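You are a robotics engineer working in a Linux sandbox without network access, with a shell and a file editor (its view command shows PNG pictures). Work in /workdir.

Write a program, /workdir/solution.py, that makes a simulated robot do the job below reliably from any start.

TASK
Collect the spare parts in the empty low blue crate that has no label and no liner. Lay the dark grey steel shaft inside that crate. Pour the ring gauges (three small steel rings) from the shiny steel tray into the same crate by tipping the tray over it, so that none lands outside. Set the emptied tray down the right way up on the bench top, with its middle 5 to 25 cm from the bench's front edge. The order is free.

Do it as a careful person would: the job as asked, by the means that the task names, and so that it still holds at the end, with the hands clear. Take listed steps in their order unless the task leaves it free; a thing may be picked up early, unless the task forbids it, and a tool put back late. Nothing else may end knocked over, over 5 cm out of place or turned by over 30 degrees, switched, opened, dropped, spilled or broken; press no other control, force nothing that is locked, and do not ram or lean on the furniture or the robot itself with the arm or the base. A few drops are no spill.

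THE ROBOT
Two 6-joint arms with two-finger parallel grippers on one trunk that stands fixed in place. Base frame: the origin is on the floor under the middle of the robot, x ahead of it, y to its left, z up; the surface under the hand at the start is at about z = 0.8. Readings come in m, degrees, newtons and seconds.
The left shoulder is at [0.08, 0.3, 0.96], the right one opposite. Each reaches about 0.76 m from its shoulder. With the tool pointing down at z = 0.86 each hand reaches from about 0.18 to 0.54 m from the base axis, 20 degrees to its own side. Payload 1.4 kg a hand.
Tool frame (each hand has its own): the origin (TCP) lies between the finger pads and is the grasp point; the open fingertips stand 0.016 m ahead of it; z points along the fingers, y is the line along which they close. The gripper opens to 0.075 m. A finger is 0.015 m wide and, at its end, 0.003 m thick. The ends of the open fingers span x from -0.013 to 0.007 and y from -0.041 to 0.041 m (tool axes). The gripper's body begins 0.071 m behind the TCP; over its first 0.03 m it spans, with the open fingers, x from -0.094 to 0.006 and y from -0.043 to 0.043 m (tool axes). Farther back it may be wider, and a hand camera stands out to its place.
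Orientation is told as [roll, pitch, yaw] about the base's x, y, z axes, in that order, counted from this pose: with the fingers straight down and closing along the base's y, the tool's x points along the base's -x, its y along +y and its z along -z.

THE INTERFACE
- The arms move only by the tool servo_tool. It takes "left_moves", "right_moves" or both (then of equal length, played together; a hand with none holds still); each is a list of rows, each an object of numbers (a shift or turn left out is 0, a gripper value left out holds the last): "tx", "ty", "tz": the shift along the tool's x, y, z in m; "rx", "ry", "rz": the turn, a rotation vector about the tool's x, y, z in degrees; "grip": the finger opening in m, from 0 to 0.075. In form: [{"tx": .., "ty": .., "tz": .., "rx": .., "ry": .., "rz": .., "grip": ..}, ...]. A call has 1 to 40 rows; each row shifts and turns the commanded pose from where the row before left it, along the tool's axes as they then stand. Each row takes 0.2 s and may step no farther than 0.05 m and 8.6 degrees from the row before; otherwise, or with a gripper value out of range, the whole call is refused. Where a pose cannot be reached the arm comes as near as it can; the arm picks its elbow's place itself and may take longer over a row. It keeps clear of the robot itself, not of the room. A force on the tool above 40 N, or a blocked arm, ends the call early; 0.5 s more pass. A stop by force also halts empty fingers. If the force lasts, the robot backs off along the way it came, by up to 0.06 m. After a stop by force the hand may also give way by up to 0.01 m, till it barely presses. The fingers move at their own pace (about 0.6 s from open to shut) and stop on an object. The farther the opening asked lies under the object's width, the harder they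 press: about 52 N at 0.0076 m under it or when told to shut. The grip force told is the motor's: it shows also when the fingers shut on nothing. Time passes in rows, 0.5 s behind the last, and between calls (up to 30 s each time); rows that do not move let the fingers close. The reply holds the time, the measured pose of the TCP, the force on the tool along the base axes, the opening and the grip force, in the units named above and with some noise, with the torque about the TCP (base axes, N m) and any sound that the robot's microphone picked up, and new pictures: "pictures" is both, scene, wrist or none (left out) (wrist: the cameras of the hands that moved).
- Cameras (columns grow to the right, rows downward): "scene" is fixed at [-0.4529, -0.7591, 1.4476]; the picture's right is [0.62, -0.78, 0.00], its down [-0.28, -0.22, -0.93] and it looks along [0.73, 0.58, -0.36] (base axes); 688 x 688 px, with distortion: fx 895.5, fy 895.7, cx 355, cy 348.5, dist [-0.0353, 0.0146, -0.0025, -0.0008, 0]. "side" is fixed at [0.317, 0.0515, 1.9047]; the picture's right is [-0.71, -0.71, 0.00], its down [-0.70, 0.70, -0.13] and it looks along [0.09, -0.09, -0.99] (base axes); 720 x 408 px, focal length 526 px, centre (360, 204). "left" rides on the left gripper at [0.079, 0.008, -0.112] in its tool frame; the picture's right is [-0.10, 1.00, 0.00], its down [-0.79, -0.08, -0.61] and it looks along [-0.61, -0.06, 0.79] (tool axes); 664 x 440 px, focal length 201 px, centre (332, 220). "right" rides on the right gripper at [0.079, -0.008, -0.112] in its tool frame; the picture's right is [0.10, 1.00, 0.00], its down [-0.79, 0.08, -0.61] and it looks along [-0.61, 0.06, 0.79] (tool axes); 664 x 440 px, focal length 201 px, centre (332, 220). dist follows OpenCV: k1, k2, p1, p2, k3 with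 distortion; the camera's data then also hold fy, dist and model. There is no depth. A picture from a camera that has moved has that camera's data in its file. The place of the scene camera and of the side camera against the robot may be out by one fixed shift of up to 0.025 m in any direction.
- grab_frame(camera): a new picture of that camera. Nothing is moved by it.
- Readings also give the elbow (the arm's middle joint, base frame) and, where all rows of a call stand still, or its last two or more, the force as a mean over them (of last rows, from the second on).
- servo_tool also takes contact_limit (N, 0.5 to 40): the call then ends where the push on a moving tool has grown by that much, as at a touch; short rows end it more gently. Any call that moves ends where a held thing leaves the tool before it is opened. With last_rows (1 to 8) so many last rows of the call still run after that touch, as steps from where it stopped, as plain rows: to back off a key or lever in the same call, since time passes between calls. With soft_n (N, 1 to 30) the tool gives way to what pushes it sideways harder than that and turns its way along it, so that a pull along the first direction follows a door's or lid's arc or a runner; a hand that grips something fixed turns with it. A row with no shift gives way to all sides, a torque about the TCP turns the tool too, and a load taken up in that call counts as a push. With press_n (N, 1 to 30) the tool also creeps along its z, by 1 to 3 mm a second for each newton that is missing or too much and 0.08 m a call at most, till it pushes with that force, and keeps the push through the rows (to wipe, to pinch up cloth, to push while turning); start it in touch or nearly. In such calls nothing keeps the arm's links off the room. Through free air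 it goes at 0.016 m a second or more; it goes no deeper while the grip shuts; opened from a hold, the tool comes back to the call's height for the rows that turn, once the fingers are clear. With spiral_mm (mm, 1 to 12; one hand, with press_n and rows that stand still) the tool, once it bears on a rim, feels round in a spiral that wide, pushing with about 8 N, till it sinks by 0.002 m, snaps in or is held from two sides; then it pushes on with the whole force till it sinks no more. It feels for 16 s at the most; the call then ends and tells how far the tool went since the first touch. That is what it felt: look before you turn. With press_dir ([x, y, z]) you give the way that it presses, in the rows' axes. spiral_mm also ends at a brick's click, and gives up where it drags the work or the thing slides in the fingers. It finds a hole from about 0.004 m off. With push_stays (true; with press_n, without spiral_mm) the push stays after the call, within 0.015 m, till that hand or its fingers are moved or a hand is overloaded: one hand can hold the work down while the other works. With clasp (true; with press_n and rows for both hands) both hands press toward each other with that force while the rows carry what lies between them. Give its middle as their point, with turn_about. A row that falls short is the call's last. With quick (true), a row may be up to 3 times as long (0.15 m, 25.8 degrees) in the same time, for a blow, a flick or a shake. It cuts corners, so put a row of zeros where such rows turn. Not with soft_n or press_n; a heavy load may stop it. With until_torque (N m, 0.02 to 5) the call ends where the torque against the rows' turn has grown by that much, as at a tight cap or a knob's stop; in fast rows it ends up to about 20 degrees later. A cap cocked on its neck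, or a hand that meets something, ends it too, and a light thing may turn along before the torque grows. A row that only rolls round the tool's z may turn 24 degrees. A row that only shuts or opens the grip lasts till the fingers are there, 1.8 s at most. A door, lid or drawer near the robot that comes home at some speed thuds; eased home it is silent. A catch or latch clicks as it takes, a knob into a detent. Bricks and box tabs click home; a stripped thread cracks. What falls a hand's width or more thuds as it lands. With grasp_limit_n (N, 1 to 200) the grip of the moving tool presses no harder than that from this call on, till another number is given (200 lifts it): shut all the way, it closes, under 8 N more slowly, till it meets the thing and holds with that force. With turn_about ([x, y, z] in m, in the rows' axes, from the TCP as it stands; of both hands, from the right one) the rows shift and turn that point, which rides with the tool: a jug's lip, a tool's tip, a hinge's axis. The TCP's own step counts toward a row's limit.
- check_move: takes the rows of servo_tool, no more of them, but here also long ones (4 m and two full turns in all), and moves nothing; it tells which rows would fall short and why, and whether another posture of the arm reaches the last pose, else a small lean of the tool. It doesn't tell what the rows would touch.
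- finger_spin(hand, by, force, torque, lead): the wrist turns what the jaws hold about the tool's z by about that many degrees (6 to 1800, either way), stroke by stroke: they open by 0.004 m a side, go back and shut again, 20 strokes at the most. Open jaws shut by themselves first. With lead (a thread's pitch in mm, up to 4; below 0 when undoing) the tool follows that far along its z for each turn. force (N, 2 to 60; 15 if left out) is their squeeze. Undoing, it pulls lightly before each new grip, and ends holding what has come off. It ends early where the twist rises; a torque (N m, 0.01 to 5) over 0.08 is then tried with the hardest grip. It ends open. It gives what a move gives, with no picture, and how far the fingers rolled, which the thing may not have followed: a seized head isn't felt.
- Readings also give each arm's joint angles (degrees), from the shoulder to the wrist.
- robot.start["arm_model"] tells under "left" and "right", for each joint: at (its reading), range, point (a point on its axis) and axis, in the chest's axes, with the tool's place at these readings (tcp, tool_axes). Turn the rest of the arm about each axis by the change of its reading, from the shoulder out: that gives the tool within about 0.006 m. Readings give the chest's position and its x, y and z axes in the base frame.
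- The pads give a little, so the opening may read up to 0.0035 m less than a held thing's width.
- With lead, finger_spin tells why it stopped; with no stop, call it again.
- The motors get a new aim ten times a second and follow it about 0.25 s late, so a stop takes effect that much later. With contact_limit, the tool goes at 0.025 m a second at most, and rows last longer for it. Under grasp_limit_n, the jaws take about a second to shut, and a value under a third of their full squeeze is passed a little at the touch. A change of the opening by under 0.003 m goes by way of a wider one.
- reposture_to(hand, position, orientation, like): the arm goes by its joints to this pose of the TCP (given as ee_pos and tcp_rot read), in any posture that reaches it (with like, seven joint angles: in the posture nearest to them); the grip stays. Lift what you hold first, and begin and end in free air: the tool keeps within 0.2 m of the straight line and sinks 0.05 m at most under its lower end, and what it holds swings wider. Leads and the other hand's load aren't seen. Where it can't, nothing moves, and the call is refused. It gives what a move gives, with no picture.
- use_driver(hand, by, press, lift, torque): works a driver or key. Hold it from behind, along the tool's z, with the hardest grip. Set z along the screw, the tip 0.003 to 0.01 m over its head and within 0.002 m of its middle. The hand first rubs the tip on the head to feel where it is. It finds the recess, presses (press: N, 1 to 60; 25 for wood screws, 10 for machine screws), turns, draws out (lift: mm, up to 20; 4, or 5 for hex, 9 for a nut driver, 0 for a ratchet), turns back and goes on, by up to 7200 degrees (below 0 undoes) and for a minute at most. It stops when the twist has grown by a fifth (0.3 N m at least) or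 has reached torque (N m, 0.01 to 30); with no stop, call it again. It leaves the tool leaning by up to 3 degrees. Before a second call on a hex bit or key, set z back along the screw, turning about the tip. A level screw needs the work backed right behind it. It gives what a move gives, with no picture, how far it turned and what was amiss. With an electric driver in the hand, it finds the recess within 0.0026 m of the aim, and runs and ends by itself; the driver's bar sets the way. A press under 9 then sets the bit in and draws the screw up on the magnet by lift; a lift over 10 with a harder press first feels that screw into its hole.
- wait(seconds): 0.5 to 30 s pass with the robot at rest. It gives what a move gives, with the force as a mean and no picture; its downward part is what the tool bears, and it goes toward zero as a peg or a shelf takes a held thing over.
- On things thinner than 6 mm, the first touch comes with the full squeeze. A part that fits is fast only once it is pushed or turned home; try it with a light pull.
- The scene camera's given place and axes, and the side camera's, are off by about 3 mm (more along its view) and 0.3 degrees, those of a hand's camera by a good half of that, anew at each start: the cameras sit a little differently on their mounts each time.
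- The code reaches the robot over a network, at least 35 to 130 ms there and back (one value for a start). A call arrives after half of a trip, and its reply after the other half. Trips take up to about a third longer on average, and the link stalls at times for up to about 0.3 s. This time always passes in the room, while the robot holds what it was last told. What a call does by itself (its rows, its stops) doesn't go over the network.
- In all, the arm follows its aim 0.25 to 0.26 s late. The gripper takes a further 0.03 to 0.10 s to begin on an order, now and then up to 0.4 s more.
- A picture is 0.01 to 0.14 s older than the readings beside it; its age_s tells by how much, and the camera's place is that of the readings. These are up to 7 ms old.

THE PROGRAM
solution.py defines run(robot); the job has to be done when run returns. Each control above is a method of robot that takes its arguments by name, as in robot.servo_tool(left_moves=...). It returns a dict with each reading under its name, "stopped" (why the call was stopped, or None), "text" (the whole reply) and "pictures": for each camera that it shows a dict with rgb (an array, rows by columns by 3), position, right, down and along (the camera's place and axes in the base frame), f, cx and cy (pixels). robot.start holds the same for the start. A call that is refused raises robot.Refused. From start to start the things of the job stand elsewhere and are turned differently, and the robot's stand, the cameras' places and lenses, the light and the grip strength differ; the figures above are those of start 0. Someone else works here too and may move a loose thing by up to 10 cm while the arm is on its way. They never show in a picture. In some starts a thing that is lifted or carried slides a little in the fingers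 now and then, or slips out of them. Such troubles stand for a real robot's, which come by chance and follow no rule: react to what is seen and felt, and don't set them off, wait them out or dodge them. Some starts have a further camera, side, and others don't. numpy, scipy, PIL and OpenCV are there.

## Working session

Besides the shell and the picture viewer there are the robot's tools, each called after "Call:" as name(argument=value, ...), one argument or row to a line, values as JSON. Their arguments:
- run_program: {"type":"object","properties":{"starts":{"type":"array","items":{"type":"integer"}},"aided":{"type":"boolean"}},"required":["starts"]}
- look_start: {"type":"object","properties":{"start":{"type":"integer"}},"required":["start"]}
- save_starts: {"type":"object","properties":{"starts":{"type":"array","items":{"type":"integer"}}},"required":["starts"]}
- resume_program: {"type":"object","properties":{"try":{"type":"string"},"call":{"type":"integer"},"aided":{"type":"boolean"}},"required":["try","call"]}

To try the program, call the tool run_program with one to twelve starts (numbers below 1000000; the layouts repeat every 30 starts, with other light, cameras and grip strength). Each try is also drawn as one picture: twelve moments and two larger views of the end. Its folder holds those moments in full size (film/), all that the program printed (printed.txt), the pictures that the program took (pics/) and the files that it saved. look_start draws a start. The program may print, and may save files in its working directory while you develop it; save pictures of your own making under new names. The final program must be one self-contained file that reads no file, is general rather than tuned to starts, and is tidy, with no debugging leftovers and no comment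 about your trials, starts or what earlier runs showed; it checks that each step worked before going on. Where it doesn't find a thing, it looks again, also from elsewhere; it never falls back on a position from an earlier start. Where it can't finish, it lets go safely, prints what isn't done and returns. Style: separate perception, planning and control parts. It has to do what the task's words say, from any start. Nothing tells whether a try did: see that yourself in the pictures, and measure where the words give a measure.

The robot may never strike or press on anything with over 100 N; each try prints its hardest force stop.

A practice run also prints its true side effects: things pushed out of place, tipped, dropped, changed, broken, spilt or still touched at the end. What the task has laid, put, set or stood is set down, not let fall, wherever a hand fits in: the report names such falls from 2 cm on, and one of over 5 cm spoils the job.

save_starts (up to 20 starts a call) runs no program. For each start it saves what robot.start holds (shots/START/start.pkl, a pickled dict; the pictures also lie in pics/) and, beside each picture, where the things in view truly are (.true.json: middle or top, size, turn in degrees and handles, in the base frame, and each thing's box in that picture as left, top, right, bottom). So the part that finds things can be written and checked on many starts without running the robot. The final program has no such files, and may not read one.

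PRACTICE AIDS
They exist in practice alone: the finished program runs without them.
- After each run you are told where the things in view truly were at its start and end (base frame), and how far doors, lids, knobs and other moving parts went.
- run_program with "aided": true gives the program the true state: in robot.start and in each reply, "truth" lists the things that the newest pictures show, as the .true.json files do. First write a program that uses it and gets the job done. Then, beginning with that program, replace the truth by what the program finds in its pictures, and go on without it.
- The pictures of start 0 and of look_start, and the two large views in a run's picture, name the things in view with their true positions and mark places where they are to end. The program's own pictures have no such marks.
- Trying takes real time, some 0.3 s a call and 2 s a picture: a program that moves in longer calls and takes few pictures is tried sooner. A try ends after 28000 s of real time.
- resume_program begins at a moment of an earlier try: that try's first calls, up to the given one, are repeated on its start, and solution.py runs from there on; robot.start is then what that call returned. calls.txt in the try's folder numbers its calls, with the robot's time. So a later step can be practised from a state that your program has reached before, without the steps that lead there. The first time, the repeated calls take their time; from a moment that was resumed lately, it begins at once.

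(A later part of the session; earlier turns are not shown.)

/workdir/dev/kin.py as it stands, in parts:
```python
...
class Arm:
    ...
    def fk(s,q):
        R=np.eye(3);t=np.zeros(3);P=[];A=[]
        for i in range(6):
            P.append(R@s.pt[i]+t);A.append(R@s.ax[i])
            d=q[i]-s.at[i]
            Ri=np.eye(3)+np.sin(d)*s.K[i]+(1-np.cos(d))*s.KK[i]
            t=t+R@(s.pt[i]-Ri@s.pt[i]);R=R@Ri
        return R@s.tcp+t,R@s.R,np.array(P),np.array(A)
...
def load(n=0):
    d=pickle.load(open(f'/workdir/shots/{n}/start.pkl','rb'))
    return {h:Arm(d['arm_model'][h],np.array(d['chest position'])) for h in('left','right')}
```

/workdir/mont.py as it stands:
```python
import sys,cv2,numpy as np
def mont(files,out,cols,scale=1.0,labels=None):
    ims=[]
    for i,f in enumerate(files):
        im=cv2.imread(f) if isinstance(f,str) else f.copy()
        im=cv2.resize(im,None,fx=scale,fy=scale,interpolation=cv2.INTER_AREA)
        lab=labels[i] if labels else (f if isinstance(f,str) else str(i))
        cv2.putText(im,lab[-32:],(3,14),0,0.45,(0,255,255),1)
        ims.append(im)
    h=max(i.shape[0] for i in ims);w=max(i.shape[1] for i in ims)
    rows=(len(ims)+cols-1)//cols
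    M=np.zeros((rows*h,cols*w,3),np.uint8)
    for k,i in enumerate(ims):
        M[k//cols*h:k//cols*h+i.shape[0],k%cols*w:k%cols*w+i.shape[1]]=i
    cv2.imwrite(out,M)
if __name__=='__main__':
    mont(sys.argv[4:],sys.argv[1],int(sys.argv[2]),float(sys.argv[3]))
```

```bash
cd /workdir/dev; cat > aik.py <<'E'
import numpy as np
from kin import *
LIM=np.array([[-148,173],[-88,118],[2,175],[-88,88],[2,178],[-118,118.]])
def aik(p,R,side):
    """vectorised; p (...,3), R (...,3,3). side +1 left, -1 right. returns q (deg), reach margin (m), points"""
    x,y,z=R[...,0],R[...,1],R[...,2]
    W=p-0.0437*x-0.1664*z
    d=W-np.array([0.06,0.3*side,0.96])
    a=np.arctan2(d[...,1],d[...,0]); r=np.hypot(d[...,0],d[...,1])
    er=np.stack([np.cos(a),np.sin(a),0*a],-1); el=np.stack([-np.sin(a),np.cos(a),0*a],-1)
    zr=(z*er).sum(-1); zl=(z*el).sum(-1)
    S=np.arctan2(zr,z[...,2])%(2*np.pi)   # angle from up
    S=np.where(S>1.6*np.pi,S-2*np.pi,S)
    q5=np.arcsin(np.clip(zl,-1,1))
    u=np.sin(S)[...,None]*er+np.cos(S)[...,None]*Z
    x0=np.cross(el,u)
    y0=np.cross(z,x0)
    q6=np.arctan2((x*y0).sum(-1),(x*x0).sum(-1))
    pr=r-0.02-0.074*np.sin(S); pz=d[...,2]-0.074*np.cos(S)
    L=np.hypot(pr,pz); l1,l2=0.264,0.2522
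    c=np.clip((L*L-l1*l1-l2*l2)/(2*l1*l2),-1,1); b=np.arccos(c)
    q2=np.arctan2(pr,pz)-np.arctan2(l2*np.sin(b),l1+l2*np.cos(b))
    q3=b+np.radians(13.76)
    q4=S-q2-q3
    q=np.degrees(np.stack([-side*a,q2,q3,q4,np.pi/2+side*q5,-side*q6],-1))
    return q,l1+l2-L,W,W-0.074*u
def margin(q): return np.minimum(q-LIM[:,0],LIM[:,1]-q).min(-1)
if __name__=='__main__':
    np.set_printoptions(precision=2,suppress=True)
    for h,s in(('left',1),('right',-1)):
        A=load()[h]
        for k in range(3):
            q=A.at+np.random.uniform(-.6,.6,6); p,R,_,_=A.fk(q)
            print(np.degrees(q),aik(p,R,s)[0])
E
python3 aik.py
```

```text
[20.2  35.55 88.13 66.3  71.26 28.4 ] [20.21 35.52 88.17 66.29 71.27 28.41]
[-17.97  52.49 123.04  37.09  73.75 -27.54] [-17.99  52.47 123.07  37.08  73.77 -27.56]
[13.7   0.04 68.23 27.65 99.86 16.16] [13.72 -0.02 68.37 27.58 99.88 16.16]
[-27.49  36.64 112.73  88.08 102.98 -18.31] [-27.52  36.6  112.75  88.1  102.99 -18.32]
[ -3.76  30.06 117.76  82.19  66.94 -15.35] [ -3.79  30.02 117.8   82.2   66.95 -15.37]
[ 23.26  32.22 115.64  71.69 101.06 -15.99] [ 23.24  32.18 115.69  71.69 101.07 -16.01]
```

```bash
cd /workdir/dev; cat > t_pour2.py <<'E'
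from aik import *
np.set_printoptions(precision=2,suppress=True,linewidth=170)
rng=np.random.default_rng(0)
G=np.array([[x,y,z] for x in(-0.094,0.006) for y in(-.05,.05) for z in(-0.071,-0.10)]+[[0.079+dx,dy,-0.112+dz] for dx in(-.015,.015) for dy in(-.02,.02) for dz in(-.015,.015)]+[[-0.044+dx,dy,z] for dx in(-.035,.035) for dy in(-.035,.035) for z in(-.13,-.2,-.27)])
T=np.array([[x,y,z] for x in np.linspace(-.15,.15,9) for y in(-.065,.065) for z in(0,.045)])
def Rv(ax,deg): return Rot.from_rotvec(ax*np.radians(deg)[:,None]).as_matrix()
def search(cx,cy,tilt,phis,N=200000):
  out={}
  for phi in phis:
   for side in(1,-1):
    gp=rng.uniform(-10,28,N); az=rng.uniform(-180,180,N)
    d=rot(Z,phi)@X
    sx=np.sign(round(d[0],3)); sy=np.sign(round(d[1],3))
    if sy==side: continue
    lip=np.array([sx*.135 if sx else -0.046,sy*.05,.045])
    Rt=Rv(np.stack([-np.sin(np.radians(az)),np.cos(np.radians(az)),0*az],1),np.full(N,float(tilt)))@Rv(np.tile(Z,(N,1)),az-phi)
    Rg=Rv(np.tile(Y,(N,1)),-gp)@DOWN
    L=np.stack([cx+rng.uniform(-.06,.06,N),cy+rng.uniform(-.11,.11,N),rng.uniform(.86,1.0,N)],1)
    c=L-Rt@lip
    p=c+Rt@np.array([0,side*.06,.022]); R=Rt@Rg
    q,m,W,P4=aik(p,R,-1)
    ok=(margin(q)>4)&(m>0.005)
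    ok&=(np.einsum('nj,kj->nk',R[:,2],G)+p[:,2:]).min(1)>0.89
    i=np.flatnonzero(ok)
    Tw=np.einsum('nij,kj->nki',Rt[i],T)+c[i,None]
    inside=(abs(Tw[...,0]-cx)<.115)&(abs(Tw[...,1]-cy)<.17)
    i=i[((Tw[...,2]>0.888)|(inside&(Tw[...,2]>.84))).all(1)]
    if len(i):
        j=i[np.argmin(L[i,2])]
        print(f'   phi {phi} side {side} n {len(i)} lipz {L[j,2]:.3f} off',L[j,:2]-[cx,cy],f'gp {gp[j]:.0f} az {az[j]:.0f} q',q[j].round(),'tcp',p[j],'dir',R[j][:,2])
for cx,cy in((.475,0),(.425,-.05)):
  for tilt in(110,120,130):
    print(cx,cy,tilt); search(cx,cy,tilt,[0,45,90,135,180,225,270,315])
E
time python3 t_pour2.py
```

```text
0.475 0 110
   phi 0 side 1 n 182 lipz 0.860 off [-0.01 -0.05] gp 27 az 148 q [  55.   27.  114.   21.  173. -108.] tcp [ 0.41 -0.09  0.99] dir [ 0.84 -0.53 -0.12]
   phi 0 side -1 n 181 lipz 0.860 off [0.01 0.05] gp 27 az -72 q [ 19.  46.  81.  44.   7. 100.] tcp [0.44 0.01 1.  ] dir [-0.3   0.95 -0.12]
   phi 45 side -1 n 791 lipz 0.862 off [-0.01  0.08] gp 24 az -91 q [  22.   49.   97.  -81.    6. -114.] tcp [0.48 0.04 1.03] dir [-0.27  0.96  0.05]
   phi 90 side -1 n 6248 lipz 0.904 off [0.04 0.09] gp -8 az -147 q [ 57.  54.  97. -84. 120. -99.] tcp [0.48 0.12 1.02] dir [0.86 0.39 0.34]
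   phi 135 side -1 n 16835 lipz 0.860 off [-0.02  0.1 ] gp -6 az -156 q [ 63.  36. 116. -83. 131. -58.] tcp [0.42 0.1  1.03] dir [0.9  0.33 0.28]
   phi 180 side 1 n 12371 lipz 0.871 off [-0.02 -0.01] gp -10 az -159 q [ 56.  20. 137. -80. 124.  -7.] tcp [0.41 0.04 1.01] dir [0.92 0.35 0.17]
   phi 180 side -1 n 12418 lipz 0.871 off [0.04 0.05] gp -10 az -81 q [ 18.  77.  40. -79.  13.  51.] tcp [0.57 0.04 1.01] dir [-0.16  0.97  0.18]
   phi 225 side 1 n 16813 lipz 0.860 off [0.02 0.06] gp -6 az -122 q [ 22.  35. 116. -82.  51.  57.] tcp [0.49 0.02 1.03] dir [0.44 0.85 0.27]
   phi 270 side 1 n 6328 lipz 0.903 off [0.04 0.1 ] gp -9 az -132 q [ 25.  54.  97. -84.  59.  99.] tcp [0.53 0.06 1.01] dir [0.5  0.8  0.34]
   phi 315 side 1 n 757 lipz 0.867 off [0.02 0.11] gp 16 az 179 q [ 62.  55.  90. -82. 163. 111.] tcp [0.46 0.13 1.04] dir [ 0.97 -0.22  0.14]
0.475 0 120
   phi 45 side -1 n 53 lipz 0.921 off [0.05 0.11] gp 25 az -105 q [  22.   48.   93.  -82.   23. -113.] tcp [0.52 0.04 1.08] dir [-0.04  0.98  0.2 ]
   phi 90 side -1 n 21 lipz 0.974 off [0.06 0.11] gp 28 az -164 q [  50.   49.   98.  -83.   92. -106.] tcp [0.49 0.14 1.08] dir [0.6  0.66 0.44]
   phi 135 side -1 n 1705 lipz 0.917 off [0.05 0.1 ] gp -9 az -139 q [ 50.  29. 119. -83. 105. -48.] tcp [0.47 0.07 1.08] dir [0.76 0.51 0.39]
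   phi 180 side 1 n 1641 lipz 0.902 off [0.05 0.1 ] gp -9 az -167 q [ 60.  48.  95. -82. 133. -21.] tcp [0.46 0.15 1.03] dir [0.91 0.21 0.35]
   phi 180 side -1 n 1459 lipz 0.905 off [0.04 0.11] gp -9 az -87 q [ 20.  77.  42. -83.  27.  51.] tcp [0.58 0.06 1.03] dir [-0.05  0.93  0.36]
   phi 225 side 1 n 1654 lipz 0.911 off [0.04 0.11] gp -10 az -141 q [ 33.  28. 122. -84.  77.  47.] tcp [0.48 0.05 1.07] dir [0.63 0.67 0.39]
   phi 270 side 1 n 18 lipz 0.967 off [0.04 0.1 ] gp 28 az -106 q [ 29.  50.  97. -84.  77. 111.] tcp [0.55 0.06 1.07] dir [0.65 0.61 0.44]
   phi 315 side 1 n 58 lipz 0.912 off [0.06 0.09] gp 28 az -176 q [ 60.  50.  91. -83. 163. 111.] tcp [0.47 0.1  1.07] dir [ 0.95 -0.27  0.16]
0.475 0 130
0.425 -0.05 110
   phi 0 side 1 n 299 lipz 0.860 off [-0.03 -0.05] gp 27 az -92 q [ -0.  31. 108.  25.   7. 107.] tcp [ 0.45 -0.13  0.99] dir [ 0.04  0.99 -0.12]
   phi 0 side -1 n 338 lipz 0.861 off [-0.04 -0.05] gp 28 az 154 q [ 63.  32. 104.  39. 172. -95.] tcp [ 0.39 -0.03  1.  ] dir [ 0.89 -0.43 -0.14]
   phi 45 side -1 n 232 lipz 0.926 off [-0.05  0.1 ] gp 23 az -90 q [  22.   24.  124.  -83.    7. -114.] tcp [0.39 0.01 1.1 ] dir [-0.28  0.96  0.05]
   phi 90 side -1 n 1220 lipz 0.932 off [0.04 0.11] gp 27 az 174 q [  58.   46.  105.  -82.  124. -112.] tcp [0.46 0.1  1.04] dir [0.88 0.37 0.3 ]
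   phi 135 side -1 n 12304 lipz 0.861 off [0.03 0.08] gp -8 az -145 q [ 54.  21. 137. -83. 115. -50.] tcp [0.42 0.03 1.03] dir [0.85 0.47 0.24]
   phi 180 side 1 n 9136 lipz 0.871 off [0.01 0.04] gp -10 az -159 q [ 59.  19. 141. -82. 127.  -8.] tcp [0.39 0.03 1.01] dir [0.92 0.35 0.18]
   phi 180 side -1 n 9198 lipz 0.872 off [ 0.   -0.05] gp -10 az -152 q [ 14.   2. 161. -84.  77.   2.] tcp [ 0.44 -0.16  1.01] dir [0.87 0.46 0.18]
   phi 225 side 1 n 12474 lipz 0.863 off [0.04 0.09] gp -10 az -171 q [ 48.  18. 140. -82. 121.  35.] tcp [0.43 0.01 1.03] dir [0.94 0.27 0.22]
   phi 270 side 1 n 1168 lipz 0.924 off [0.06 0.11] gp 27 az -90 q [ 23.  50.  99. -81.  54. 113.] tcp [0.53 0.04 1.03] dir [0.46 0.83 0.3 ]
   phi 315 side 1 n 231 lipz 0.881 off [0.04 0.11] gp 23 az 176 q [ 63.  44. 103. -82. 173. 113.] tcp [0.43 0.08 1.05] dir [ 0.93 -0.35  0.05]
0.425 -0.05 120
   phi 45 side -1 n 3 lipz 0.980 off [0.05 0.07] gp 25 az -113 q [  15.   23.  121.  -84.   23. -114.] tcp [ 0.47 -0.05  1.14] dir [0.08 0.98 0.19]
   phi 135 side -1 n 1470 lipz 0.932 off [-0.01 -0.07] gp -9 az -146 q [ 38. -22. 170. -82. 100. -46.] tcp [ 0.35 -0.15  1.09] dir [0.82 0.42 0.4 ]
   phi 180 side 1 n 1029 lipz 0.938 off [-0.02 -0.02] gp -10 az -132 q [ 35. -15. 168. -83.  77.   5.] tcp [ 0.33 -0.07  1.07] dir [0.62 0.7  0.35]
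   phi 180 side -1 n 1061 lipz 0.940 off [0.06 0.09] gp -10 az -135 q [ 25.  18. 133. -82.  72.   7.] tcp [ 0.49 -0.03  1.07] dir [0.66 0.67 0.35]
   phi 225 side 1 n 1506 lipz 0.930 off [ 0.01 -0.1 ] gp -10 az -180 q [ 30. -21. 170. -84. 110.  33.] tcp [ 0.37 -0.16  1.09] dir [0.91 0.12 0.39]
   phi 315 side 1 n 2 lipz 0.979 off [-0.06 -0.11] gp 28 az -171 q [ 63. -25. 167. -81. 162. 113.] tcp [ 0.3  -0.15  1.14] dir [ 0.97 -0.18  0.15]
0.425 -0.05 130
   phi 135 side -1 n 1 lipz 1.000 off [-0.06  0.01] gp -9 az -124 q [ 39. -32. 170. -82.  82. -35.] tcp [ 0.3  -0.11  1.15] dir [0.55 0.63 0.55]
   phi 225 side 1 n 1 lipz 0.995 off [-0.04 -0.01] gp -10 az -154 q [ 30. -32. 170. -82.  86.  42.] tcp [ 0.3  -0.11  1.14] dir [0.7  0.47 0.54]
real	0m26.347s
user	0m20.054s
sys	0m6.475s
```

```bash
cd /workdir/dev; cat > exlib.py <<'E'
import numpy as np, pickle, time
from scipy.spatial.transform import Rotation as Rot
np.set_printoptions(precision=4,suppress=True,linewidth=170)
DOWN=np.diag([-1.,1.,-1.]); X,Y,Z=np.eye(3)
def rot(axis,deg):
    a=np.asarray(axis,float); return Rot.from_rotvec(a/np.linalg.norm(a)*np.radians(deg)).as_matrix()
def rpy(r,p,y): return Rot.from_euler('xyz',[r,p,y],degrees=True).as_matrix()@DOWN
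def rvec(R): return Rot.from_matrix(R).as_rotvec(degrees=True)
LOG=[]
class H:
    def __init__(s,robot,name):
        s.r=robot;s.n=name;s.last=robot.start;s.cp,s.cR=s.pose()
    def pose(s): return np.array(s.last[s.n+'_ee_pos']),rpy(*s.last[s.n+'_tcp_rot'])
    def rows(s,path,step=0.03,turn=6):
        rows=[]
        for p,R in path:
            p=np.array(p,float)
            rv=rvec(s.cR.T@R); n=max(1,int(np.ceil(max(np.linalg.norm(p-s.cp)/step,np.linalg.norm(rv)/turn))))
            dp=(p-s.cp)/n; dR=Rot.from_rotvec(rv/n,degrees=True).as_matrix()
            for i in range(n):
                t=s.cR.T@dp
                rows.append(dict(zip(('tx','ty','tz','rx','ry','rz'),map(float,np.r_[t,rv/n]))))
                s.cp=s.cp+dp;s.cR=s.cR@dR
        return rows
    def send(s,rows,tag='',**kw):
        for i in range(0,len(rows),40):
            s.last=s.r.servo_tool(**{s.n+'_moves':rows[i:i+40]},**kw)
            if s.last['stopped']: break
        s.show(tag)
        return s.last
    def show(s,tag=''):
        p,R=s.pose();L=s.last;n=s.n
        print(f"{tag:10s} t={L['time_s']:.1f} {n} p",p,'err mm',((p-s.cp)*1000).round(1),'deg',rvec(R@s.cR.T).round(1),'F',L[n+'_ft_force'],'T',L[n+'_wrist_torque'],'op',L[n+'_opening'],L[n+'_gripper_force'],'q',[round(a) for a in L[n+'_joint angles']],L['stopped'] or '')
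        extra=[l for l in L['text'].split('\n') if not l.startswith(('left_','right_','chest','time_s'))]
        if extra: print('      ',extra)
    def go(s,p,R=None,tag='',step=0.03,turn=6,**kw):
        return s.send(s.rows([(p,s.cR if R is None else R)],step,turn),tag,**kw)
    def grip(s,w,**kw): return s.send([{'grip':w}],'grip',**kw)
def snap(robot,cam,tag=''):
    r=robot.grab_frame(camera=cam)
    LOG.append((tag,cam,r))
    return r
def truth(r,name,key='centre'):
    T=r['truth']
    T=T['things'] if isinstance(T,dict) else T
    return [t for t in T if name in t['name'] and key in t]
def save(robot): pickle.dump((robot.start,LOG),open('log.pkl','wb'))
E
cat > e1.py <<'E'
def run(robot):
    print(type(robot.start['truth']), str(robot.start['truth'])[:300])
    L=H(robot,'left');R=H(robot,'right')
    R.send([{}]*2,'still')
    for h,s in((L,1),(R,-1)):
        p,_=h.pose()
        h.go([p[0],p[1],0.95],DOWN,'up')
        h.go([0.36,0.3*s,1.0],DOWN,'look')
        r=snap(robot,h.n,'look0')
        h.send([{}]*2,'still')
        h.go([0.36,0.12*s,0.98],rot(Z,-20*s)@DOWN,'look')
        snap(robot,h.n,'look1')
        h.go([0.45,0.3*s,0.95],rot(Z,0)@DOWN,'look')
        snap(robot,h.n,'look2')
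        h.go([0.42,0.3*s,0.98],rot(Z,-70*s)@DOWN,'look')
        snap(robot,h.n,'look3')
        h.go([0.42,0.3*s,0.98],rot(Z,70*s)@DOWN,'look')
        snap(robot,h.n,'look4')
        for k in range(4):
            h.go(h.cp+[0.002,0.002,-0.002],None,'small')
        h.grip(0.0)
        snap(robot,h.n,'closed')
        h.grip(0.03)
        snap(robot,h.n,'g30')
        h.grip(0.075)
        h.go([0.3,0.45*s,1.0],rot(Z,30*s)@DOWN,'park')
        snap(robot,h.n,'park')
    print({k:v for k,v in r.items() if k not in('pictures','truth')})
    snap(robot,'side');snap(robot,'scene')
    save(robot)
E
cat exlib.py e1.py > ../solution.py
```

```text
(no output)
```

Call:
run_program(
  starts=[0],
  aided=true,
)

```text
start 0: the program ran to its end; ended at 56 s after 49 calls; force stops 0; side effects: none; picture: runs/002_start0/film.png
truly, at the start (base frame, m): dark steel shaft middle [0.445, 0.324, 0.805], turned -1.0 degrees; empty low crate top [0.475, 0.05, 0.814], turned 0.0 degrees; steel wash tray middle [0.47, -0.27, 0.822], turned 0.0 degrees; empty low crate middle [0.475, 0.05, 0.837], turned 0.0 degrees; 12 mm GO ring gauge middle [0.378, -0.27, 0.809], turned -90.0 degrees; 6 mm GO ring gauge middle [0.47, -0.27, 0.809], turned -90.0 degrees; 5 mm GO ring gauge middle [0.424, -0.27, 0.809], turned -90.0 degrees; front of the inspection bench top [0.465, -0.5, 0.8], turned -90.0 degrees; 8 mm GO ring gauge middle [0.635, -0.235, 0.805], turned -103.0 degrees; left bench drawer middle [0.493, 0.23, 0.652], slid to 0.0 (shut 0.0, open 0.34); 10 mm GO ring gauge middle [0.635, -0.155, 0.805], turned -78.0 degrees; dial needle middle [0.664, -0.43, 0.931], turned to -0.1 degrees (shut 0.0, open 576.0); dial plunger middle [0.675, -0.43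, 0.874], slid to -0.0 (shut 0.0, open 0.008); dial arm middle [0.688, -0.434, 0.925], turned to -0.0 degrees (shut 0.0, open 100.0); steel shaft middle [0.716, 0.351, 0.819], turned -90.0 degrees; steel shaft middle [0.726, 0.351, 0.819], turned -90.0 degrees
truly, at the end (base frame, m): dark steel shaft middle [0.445, 0.324, 0.805], turned -1.0 degrees; empty low crate top [0.475, 0.05, 0.814], turned 0.0 degrees; steel wash tray middle [0.47, -0.27, 0.822], turned 0.0 degrees; empty low crate middle [0.475, 0.05, 0.837], turned 0.0 degrees; 12 mm GO ring gauge middle [0.378, -0.27, 0.809], turned -90.0 degrees; 6 mm GO ring gauge middle [0.47, -0.27, 0.809], turned -90.0 degrees; 5 mm GO ring gauge middle [0.424, -0.27, 0.809], turned -90.0 degrees; front of the inspection bench top [0.465, -0.5, 0.8], turned -90.0 degrees; dial arm middle [0.688, -0.434, 0.925], turned to -0.0 degrees (shut 0.0, open 100.0); 8 mm GO ring gauge middle [0.635, -0.235, 0.805], turned -103.0 degrees
truly, parts that move: left bench drawer slides from 0 (shut) to 340 (open) mm: 0 at the start, 0 to 0 on the way, 0 at the end; dial needle turns from 0 (shut) to 576 (open) degrees: -0.1 at the start, -0.1 to -0.1 on the way, -0.1 at the end; dial plunger slides from 0 (shut) to 8 (open) mm: -0 at the start, -0 to -0 on the way, -0 at the end; dial arm turns from 0 (shut) to 100 (open) degrees: -0 at the start, -0 to -0 on the way, -0 at the end; lid of the gauge case turns from 0 (shut) to 105 (open) degrees: -0 at the start, -0 to -0 on the way, -0 at the end
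 [-0.04, -0.04, -0.06] op 0.0748 0.0 q [6, 24, 0, 76, 80, 90, -63] 
       ["right joints allow a turn about the tool's z of: [190.0, -50.0]"]
look       t=45.4 right p [ 0.4209 -0.2992  0.9773] err mm [ 0.9  0.8 -2.7] deg [0.2 0.4 0.6] F [6.5, -0.3, 1.2] T [-0.02, 0.01, 0.09] op 0.0748 0.0 q [-6, 24, 0, 76, 80, 90, 63] 
       ["right joints allow a turn about the tool's z of: [50.0, -190.0]"]
small      t=46.4 right p [ 0.4221 -0.2988  0.9768] err mm [ 0.1 -0.8 -1.2] deg [0.2 0.2 0.4] F [3.1, 0.2, 0.8] T [0.0, 0.08, 0.04] op 0.0748 0.0 q [-6, 24, 0, 76, 80, 90, 64] 
       ["right joints allow a turn about the tool's z of: [50.0, -190.0]"]
small      t=47.3 right p [ 0.4231 -0.2975  0.9767] err mm [-0.9 -1.5  0.7] deg [ 0.1 -0.1  0.3] F [2.1, 0.3, 0.6] T [-0.03, 0.04, 0.05] op 0.0748 0.1 q [-6, 24, 0, 76, 80, 90, 64] 
       ["right joints allow a turn about the tool's z of: [50.0, -190.0]"]
small      t=48.1 right p [ 0.4247 -0.2967  0.9761] err mm [-1.3 -2.7  2.1] deg [ 0.1 -0.4  0.1] F [0.6, -0.6, 1.0] T [-0.02, 0.03, 0.02] op 0.0748 0.1 q [-6, 24, 0, 76, 80, 90, 64] 
       ["right joints allow a turn about the tool's z of: [50.0, -190.0]"]
small      t=49.0 right p [ 0.4257 -0.2939  0.9737] err mm [-2.3 -1.9  1.7] deg [ 0.  -0.1  0.2] F [-4.3, -1.2, 0.1] T [0.05, 0.03, 0.0] op 0.0748 0.0 q [-5, 25, 0, 76, 79, 90, 64] 
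       ["right joints allow a turn about the tool's z of: [50.0, -190.0]"]
grip       t=50.6 right p [ 0.4259 -0.293   0.9734] err mm [-2.1 -1.   1.4] deg [0.1 0.  0.3] F [-4.3, -0.5, -1.0] T [-0.03, 0.0, 0.04] op 0.0 37.7 q [-5, 25, 0, 76, 80, 90, 64] 
       ["right joints allow a turn about the tool's z of: [50.0, -190.0]"]
grip       t=51.8 right p [ 0.4261 -0.2929  0.9734] err mm [-1.9 -0.9  1.4] deg [0.1 0.  0.1] F [-3.3, -0.1, -0.6] T [-0.02, 0.04, 0.05] op 0.0302 0.0 q [-5, 25, 0, 76, 80, 90, 65] 
       ["right joints allow a turn about the tool's z of: [50.0, -190.0]"]
grip       t=53.2 right p [ 0.4262 -0.2929  0.9734] err mm [-1.8 -0.9  1.4] deg [0.1 0.  0. ] F [-2.4, -0.2, -1.1] T [-0.01, 0.04, 0.01] op 0.0749 0.0 q [-5, 25, 0, 76, 80, 90, 65] 
       ["right joints allow a turn about the tool's z of: [50.0, -190.0]"]
park       t=55.3 right p [ 0.3036 -0.4503  0.9981] err mm [ 3.6 -0.3 -1.9] deg [-0.   0.1 -0.1] F [5.1, -2.4, 2.0] T [-0.03, -0.02, -0.08] op 0.0749 0.0 q [-31, 13, 0, 86, 81, 90, -1] 
       ["right joints allow a turn about the tool's z of: [120.0, -120.0]"]
{'stopped': None, 'text': 'taken', 'taken': ''}
```

```bash
cd /workdir; ls runs/002_start0 runs/002_start0/*/ | head -60; grep -v "joints allow" runs/002_start0/printed.txt | cut -c1-220; head -5 runs/002_start0/calls.txt
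```

```text
runs/002_start0:
calls.txt
film
film.png
log.pkl
pics
printed.txt
solution.py

runs/002_start0/film/:
00_0s.png
01_7s.png
02_13s.png
03_18s.png
04_23s.png
05_28s.png
06_34s.png
07_40s.png
08_45s.png
09_51s.png
10_56s.png
11_56s.png

runs/002_start0/pics/:
000_left.json
000_left.png
000_right.json
000_right.png
000_scene.json
000_scene.png
000_side.json
000_side.png
004_left.json
004_left.png
008_left.json
008_left.png
010_left.json
010_left.png
013_left.json
013_left.png
016_left.json
016_left.png
022_left.json
022_left.png
025_left.json
025_left.png
029_left.json
029_left.png
032_right.json
032_right.png
036_right.json
036_right.png
038_right.json
038_right.png
041_right.json
041_right.png
044_right.json
044_right.png
051_right.json
051_right.png
<class 'list'> [{'name': 'dark steel shaft', 'centre': [0.445, 0.324, 0.805], 'size': [0.25, 0.01, 0.01], 'yaw': -1.0, 'tilt': 0, 'foot_top_z': [0.8, 0.81]}, {'name': 'empty low crate', 'top': [0.475, 0.05, 0.814], 'size
still      t=1.1 right p [ 0.3975 -0.3002  0.884 ] err mm [ 0.1 -0.1  0. ] deg [0.1 0.  0. ] F [0.2, -0.5, -0.3] T [-0.02, -0.04, 0.01] op 0.0748 0.2 q [0, 27, 0, 93, 60, 90, 0] 
up         t=2.3 left p [0.3952 0.3002 0.9434] err mm [-2.2  0.  -6.6] deg [-0.1  1.1 -0.2] F [1.6, 0.7, -1.8] T [0.02, -0.03, -0.06] op 0.0747 0.0 q [0, 25, 0, 82, 74, 90, 0] 
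look       t=3.6 left p [0.3589 0.3002 0.9949] err mm [-1.1  0.2 -5.1] deg [-0.1  1.1 -0.2] F [3.0, 0.2, -0.2] T [-0.02, -0.03, -0.02] op 0.0747 0.1 q [0, 17, 0, 82, 82, 90, 0] 
still      t=4.8 left p [0.3589 0.3002 0.995 ] err mm [-1.1  0.2 -5. ] deg [-0.1  1.  -0.2] F [-0.5, 0.4, -1.5] T [-0.02, -0.04, -0.03] op 0.0747 0.0 q [0, 17, 0, 82, 82, 90, 0] 
look       t=7.1 left p [0.3595 0.1219 0.9803] err mm [-0.5  1.9  0.3] deg [-0.1 -0.2  0.1] F [-7.9, 4.7, -3.9] T [-0.07, 0.0, -0.04] op 0.0747 0.1 q [30, 27, 0, 71, 82, 90, 10] 
look       t=9.3 left p [0.4488 0.2991 0.9501] err mm [-1.2 -0.9  0.1] deg [ 0.2 -0.5  0. ] F [-7.8, -0.6, -3.0] T [0.02, -0.02, 0.07] op 0.0747 0.0 q [0, 37, 0, 62, 80, 90, 0] 
look       t=12.5 left p [0.4206 0.3012 0.9773] err mm [ 0.6  1.2 -2.7] deg [-0.   0.3  0.6] F [6.3, -0.9, 2.0] T [0.0, 0.04, 0.06] op 0.0747 0.0 q [6, 24, 0, 76, 80, 90, -63] 
look       t=18.1 left p [0.421  0.299  0.9775] err mm [ 1.  -1.  -2.5] deg [-0.   0.4 -0.5] F [8.3, 0.1, 2.2] T [0.03, 0.08, -0.07] op 0.0747 0.0 q [-6, 24, 0, 76, 80, 90, 63] 
small      t=19.2 left p [0.422  0.3013 0.9771] err mm [ 0.  -0.7 -0.9] deg [-0.   0.2 -0.2] F [3.0, 0.0, 1.8] T [0.03, 0.06, -0.01] op 0.0747 0.2 q [-6, 24, 0, 76, 80, 90, 63] 
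small      t=20.0 left p [0.4233 0.3031 0.9768] err mm [-0.7 -0.9  0.8] deg [ 0.1 -0.1 -0. ] F [-0.4, 0.4, -0.9] T [0.0, 0.04, 0.04] op 0.0747 0.2 q [-7, 24, 0, 76, 80, 90, 63] 
small      t=20.9 left p [0.4244 0.305  0.9764] err mm [-1.6 -1.   2.4] deg [ 0.1 -0.4  0.1] F [-1.8, -1.0, -0.4] T [0.01, 0.0, 0.05] op 0.0747 0.2 q [-7, 24, 0, 76, 80, 90, 63] 
small      t=21.7 left p [0.4252 0.3064 0.9737] err mm [-2.8 -1.6  1.7] deg [ 0.1 -0.1  0.1] F [-3.6, -0.3, -0.5] T [-0.01, 0.05, 0.03] op 0.0747 0.1 q [-7, 25, 0, 76, 79, 90, 63] 
grip       t=23.0 left p [0.4259 0.3064 0.9732] err mm [-2.1 -1.6  1.2] deg [ 0.1 -0.1  0.1] F [-4.7, -0.5, -1.9] T [0.01, -0.01, 0.04] op 0.0001 36.1 q [-7, 25, 0, 76, 79, 90, 63] 
grip       t=25.1 left p [0.4258 0.3059 0.9733] err mm [-2.2 -2.1  1.3] deg [ 0.1 -0.1 -0. ] F [-0.2, -0.9, 0.0] T [0.03, -0.03, -0.02] op 0.0302 0.1 q [-7, 25, 0, 76, 79, 90, 63] 
grip       t=26.3 left p [0.4258 0.3058 0.9733] err mm [-2.2 -2.2  1.3] deg [ 0.1 -0.1 -0. ] F [0.3, -0.1, 0.3] T [0.03, -0.03, 0.01] op 0.0749 0.0 q [-7, 25, 0, 76, 79, 90, 63] 
park       t=28.4 left p [0.3035 0.4506 0.9976] err mm [ 3.5  0.6 -2.4] deg [-0.1  0.3  0.2] F [5.0, 2.2, 1.0] T [0.05, -0.06, 0.04] op 0.0749 0.2 q [-32, 13, 0, 86, 81, 90, -1] 
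up         t=29.8 right p [ 0.3961 -0.3001  0.9449] err mm [-1.4  0.1 -5.1] deg [0.4 0.8 0.1] F [-3.3, -0.6, -2.2] T [0.05, -0.02, 0.02] op 0.0748 0.0 q [0, 25, 0, 82, 74, 90, 0] 
look       t=31.1 right p [ 0.3586 -0.2997  0.9959] err mm [-1.4  0.3 -4.1] deg [0.2 1.  0.1] F [1.3, -0.2, -1.6] T [0.01, 0.01, 0.03] op 0.0748 0.0 q [0, 17, 0, 82, 82, 90, 0] 
still      t=32.3 right p [ 0.3587 -0.2998  0.9959] err mm [-1.3  0.2 -4.1] deg [0.2 1.  0.1] F [0.0, -0.4, -1.7] T [0.01, 0.01, 0.04] op 0.0748 0.0 q [0, 17, 0, 82, 82, 90, 0] 
look       t=34.4 right p [ 0.3589 -0.1215  0.9819] err mm [-1.1 -1.5  1.9] deg [ 0.3 -0.3  0.2] F [-6.1, -3.7, -2.1] T [0.0, -0.03, 0.0] op 0.0748 0.0 q [30, 27, 0, 71, 82, 90, 9] 
look       t=36.6 right p [ 0.4494 -0.2992  0.9526] err mm [-0.6  0.8  2.6] deg [ 0.  -0.3  0.1] F [-8.5, 1.6, -2.6] T [-0.07, -0.03, 0.01] op 0.0748 0.0 q [0, 38, 0, 61, 81, 90, 0] 
look       t=39.8 right p [ 0.4205 -0.3012  0.9764] err mm [ 0.5 -1.2 -3.6] deg [ 0.1  0.4 -0.7] F [2.0, 0.4, 0.4] T [-0.04, -0.04, -0.06] op 0.0748 0.0 q [6, 24, 0, 76, 80, 90, -63] 
look       t=45.4 right p [ 0.4209 -0.2992  0.9773] err mm [ 0.9  0.8 -2.7] deg [0.2 0.4 0.6] F [6.5, -0.3, 1.2] T [-0.02, 0.01, 0.09] op 0.0748 0.0 q [-6, 24, 0, 76, 80, 90, 63] 
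small      t=46.4 right p [ 0.4221 -0.2988  0.9768] err mm [ 0.1 -0.8 -1.2] deg [0.2 0.2 0.4] F [3.1, 0.2, 0.8] T [0.0, 0.08, 0.04] op 0.0748 0.0 q [-6, 24, 0, 76, 80, 90, 64] 
small      t=47.3 right p [ 0.4231 -0.2975  0.9767] err mm [-0.9 -1.5  0.7] deg [ 0.1 -0.1  0.3] F [2.1, 0.3, 0.6] T [-0.03, 0.04, 0.05] op 0.0748 0.1 q [-6, 24, 0, 76, 80, 90, 64] 
small      t=48.1 right p [ 0.4247 -0.2967  0.9761] err mm [-1.3 -2.7  2.1] deg [ 0.1 -0.4  0.1] F [0.6, -0.6, 1.0] T [-0.02, 0.03, 0.02] op 0.0748 0.1 q [-6, 24, 0, 76, 80, 90, 64] 
small      t=49.0 right p [ 0.4257 -0.2939  0.9737] err mm [-2.3 -1.9  1.7] deg [ 0.  -0.1  0.2] F [-4.3, -1.2, 0.1] T [0.05, 0.03, 0.0] op 0.0748 0.0 q [-5, 25, 0, 76, 79, 90, 64] 
grip       t=50.6 right p [ 0.4259 -0.293   0.9734] err mm [-2.1 -1.   1.4] deg [0.1 0.  0.3] F [-4.3, -0.5, -1.0] T [-0.03, 0.0, 0.04] op 0.0 37.7 q [-5, 25, 0, 76, 80, 90, 64] 
grip       t=51.8 right p [ 0.4261 -0.2929  0.9734] err mm [-1.9 -0.9  1.4] deg [0.1 0.  0.1] F [-3.3, -0.1, -0.6] T [-0.02, 0.04, 0.05] op 0.0302 0.0 q [-5, 25, 0, 76, 80, 90, 65] 
grip       t=53.2 right p [ 0.4262 -0.2929  0.9734] err mm [-1.8 -0.9  1.4] deg [0.1 0.  0. ] F [-2.4, -0.2, -1.1] T [-0.01, 0.04, 0.01] op 0.0749 0.0 q [-5, 25, 0, 76, 80, 90, 65] 
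park       t=55.3 right p [ 0.3036 -0.4503  0.9981] err mm [ 3.6 -0.3 -1.9] deg [-0.   0.1 -0.1] F [5.1, -2.4, 2.0] T [-0.03, -0.02, -0.08] op 0.0749 0.0 q [-31, 13, 0, 86, 81, 90, -1] 
{'stopped': None, 'text': 'taken', 'taken': ''}
1 1.1 s servo_tool
2 2.3 s servo_tool
3 3.6 s servo_tool
4 3.7 s grab_frame
5 4.8 s servo_tool
```

```bash
cd /workdir; python3 mont.py v/a.png 3 0.9 $(ls runs/002_start0/pics/*_left.png | tail -8) runs/002_start0/pics/*_side.png; python3 mont.py v/b.png 3 0.9 $(ls runs/002_start0/pics/*_right.png | tail -8) 
```

```text
(no output)
```

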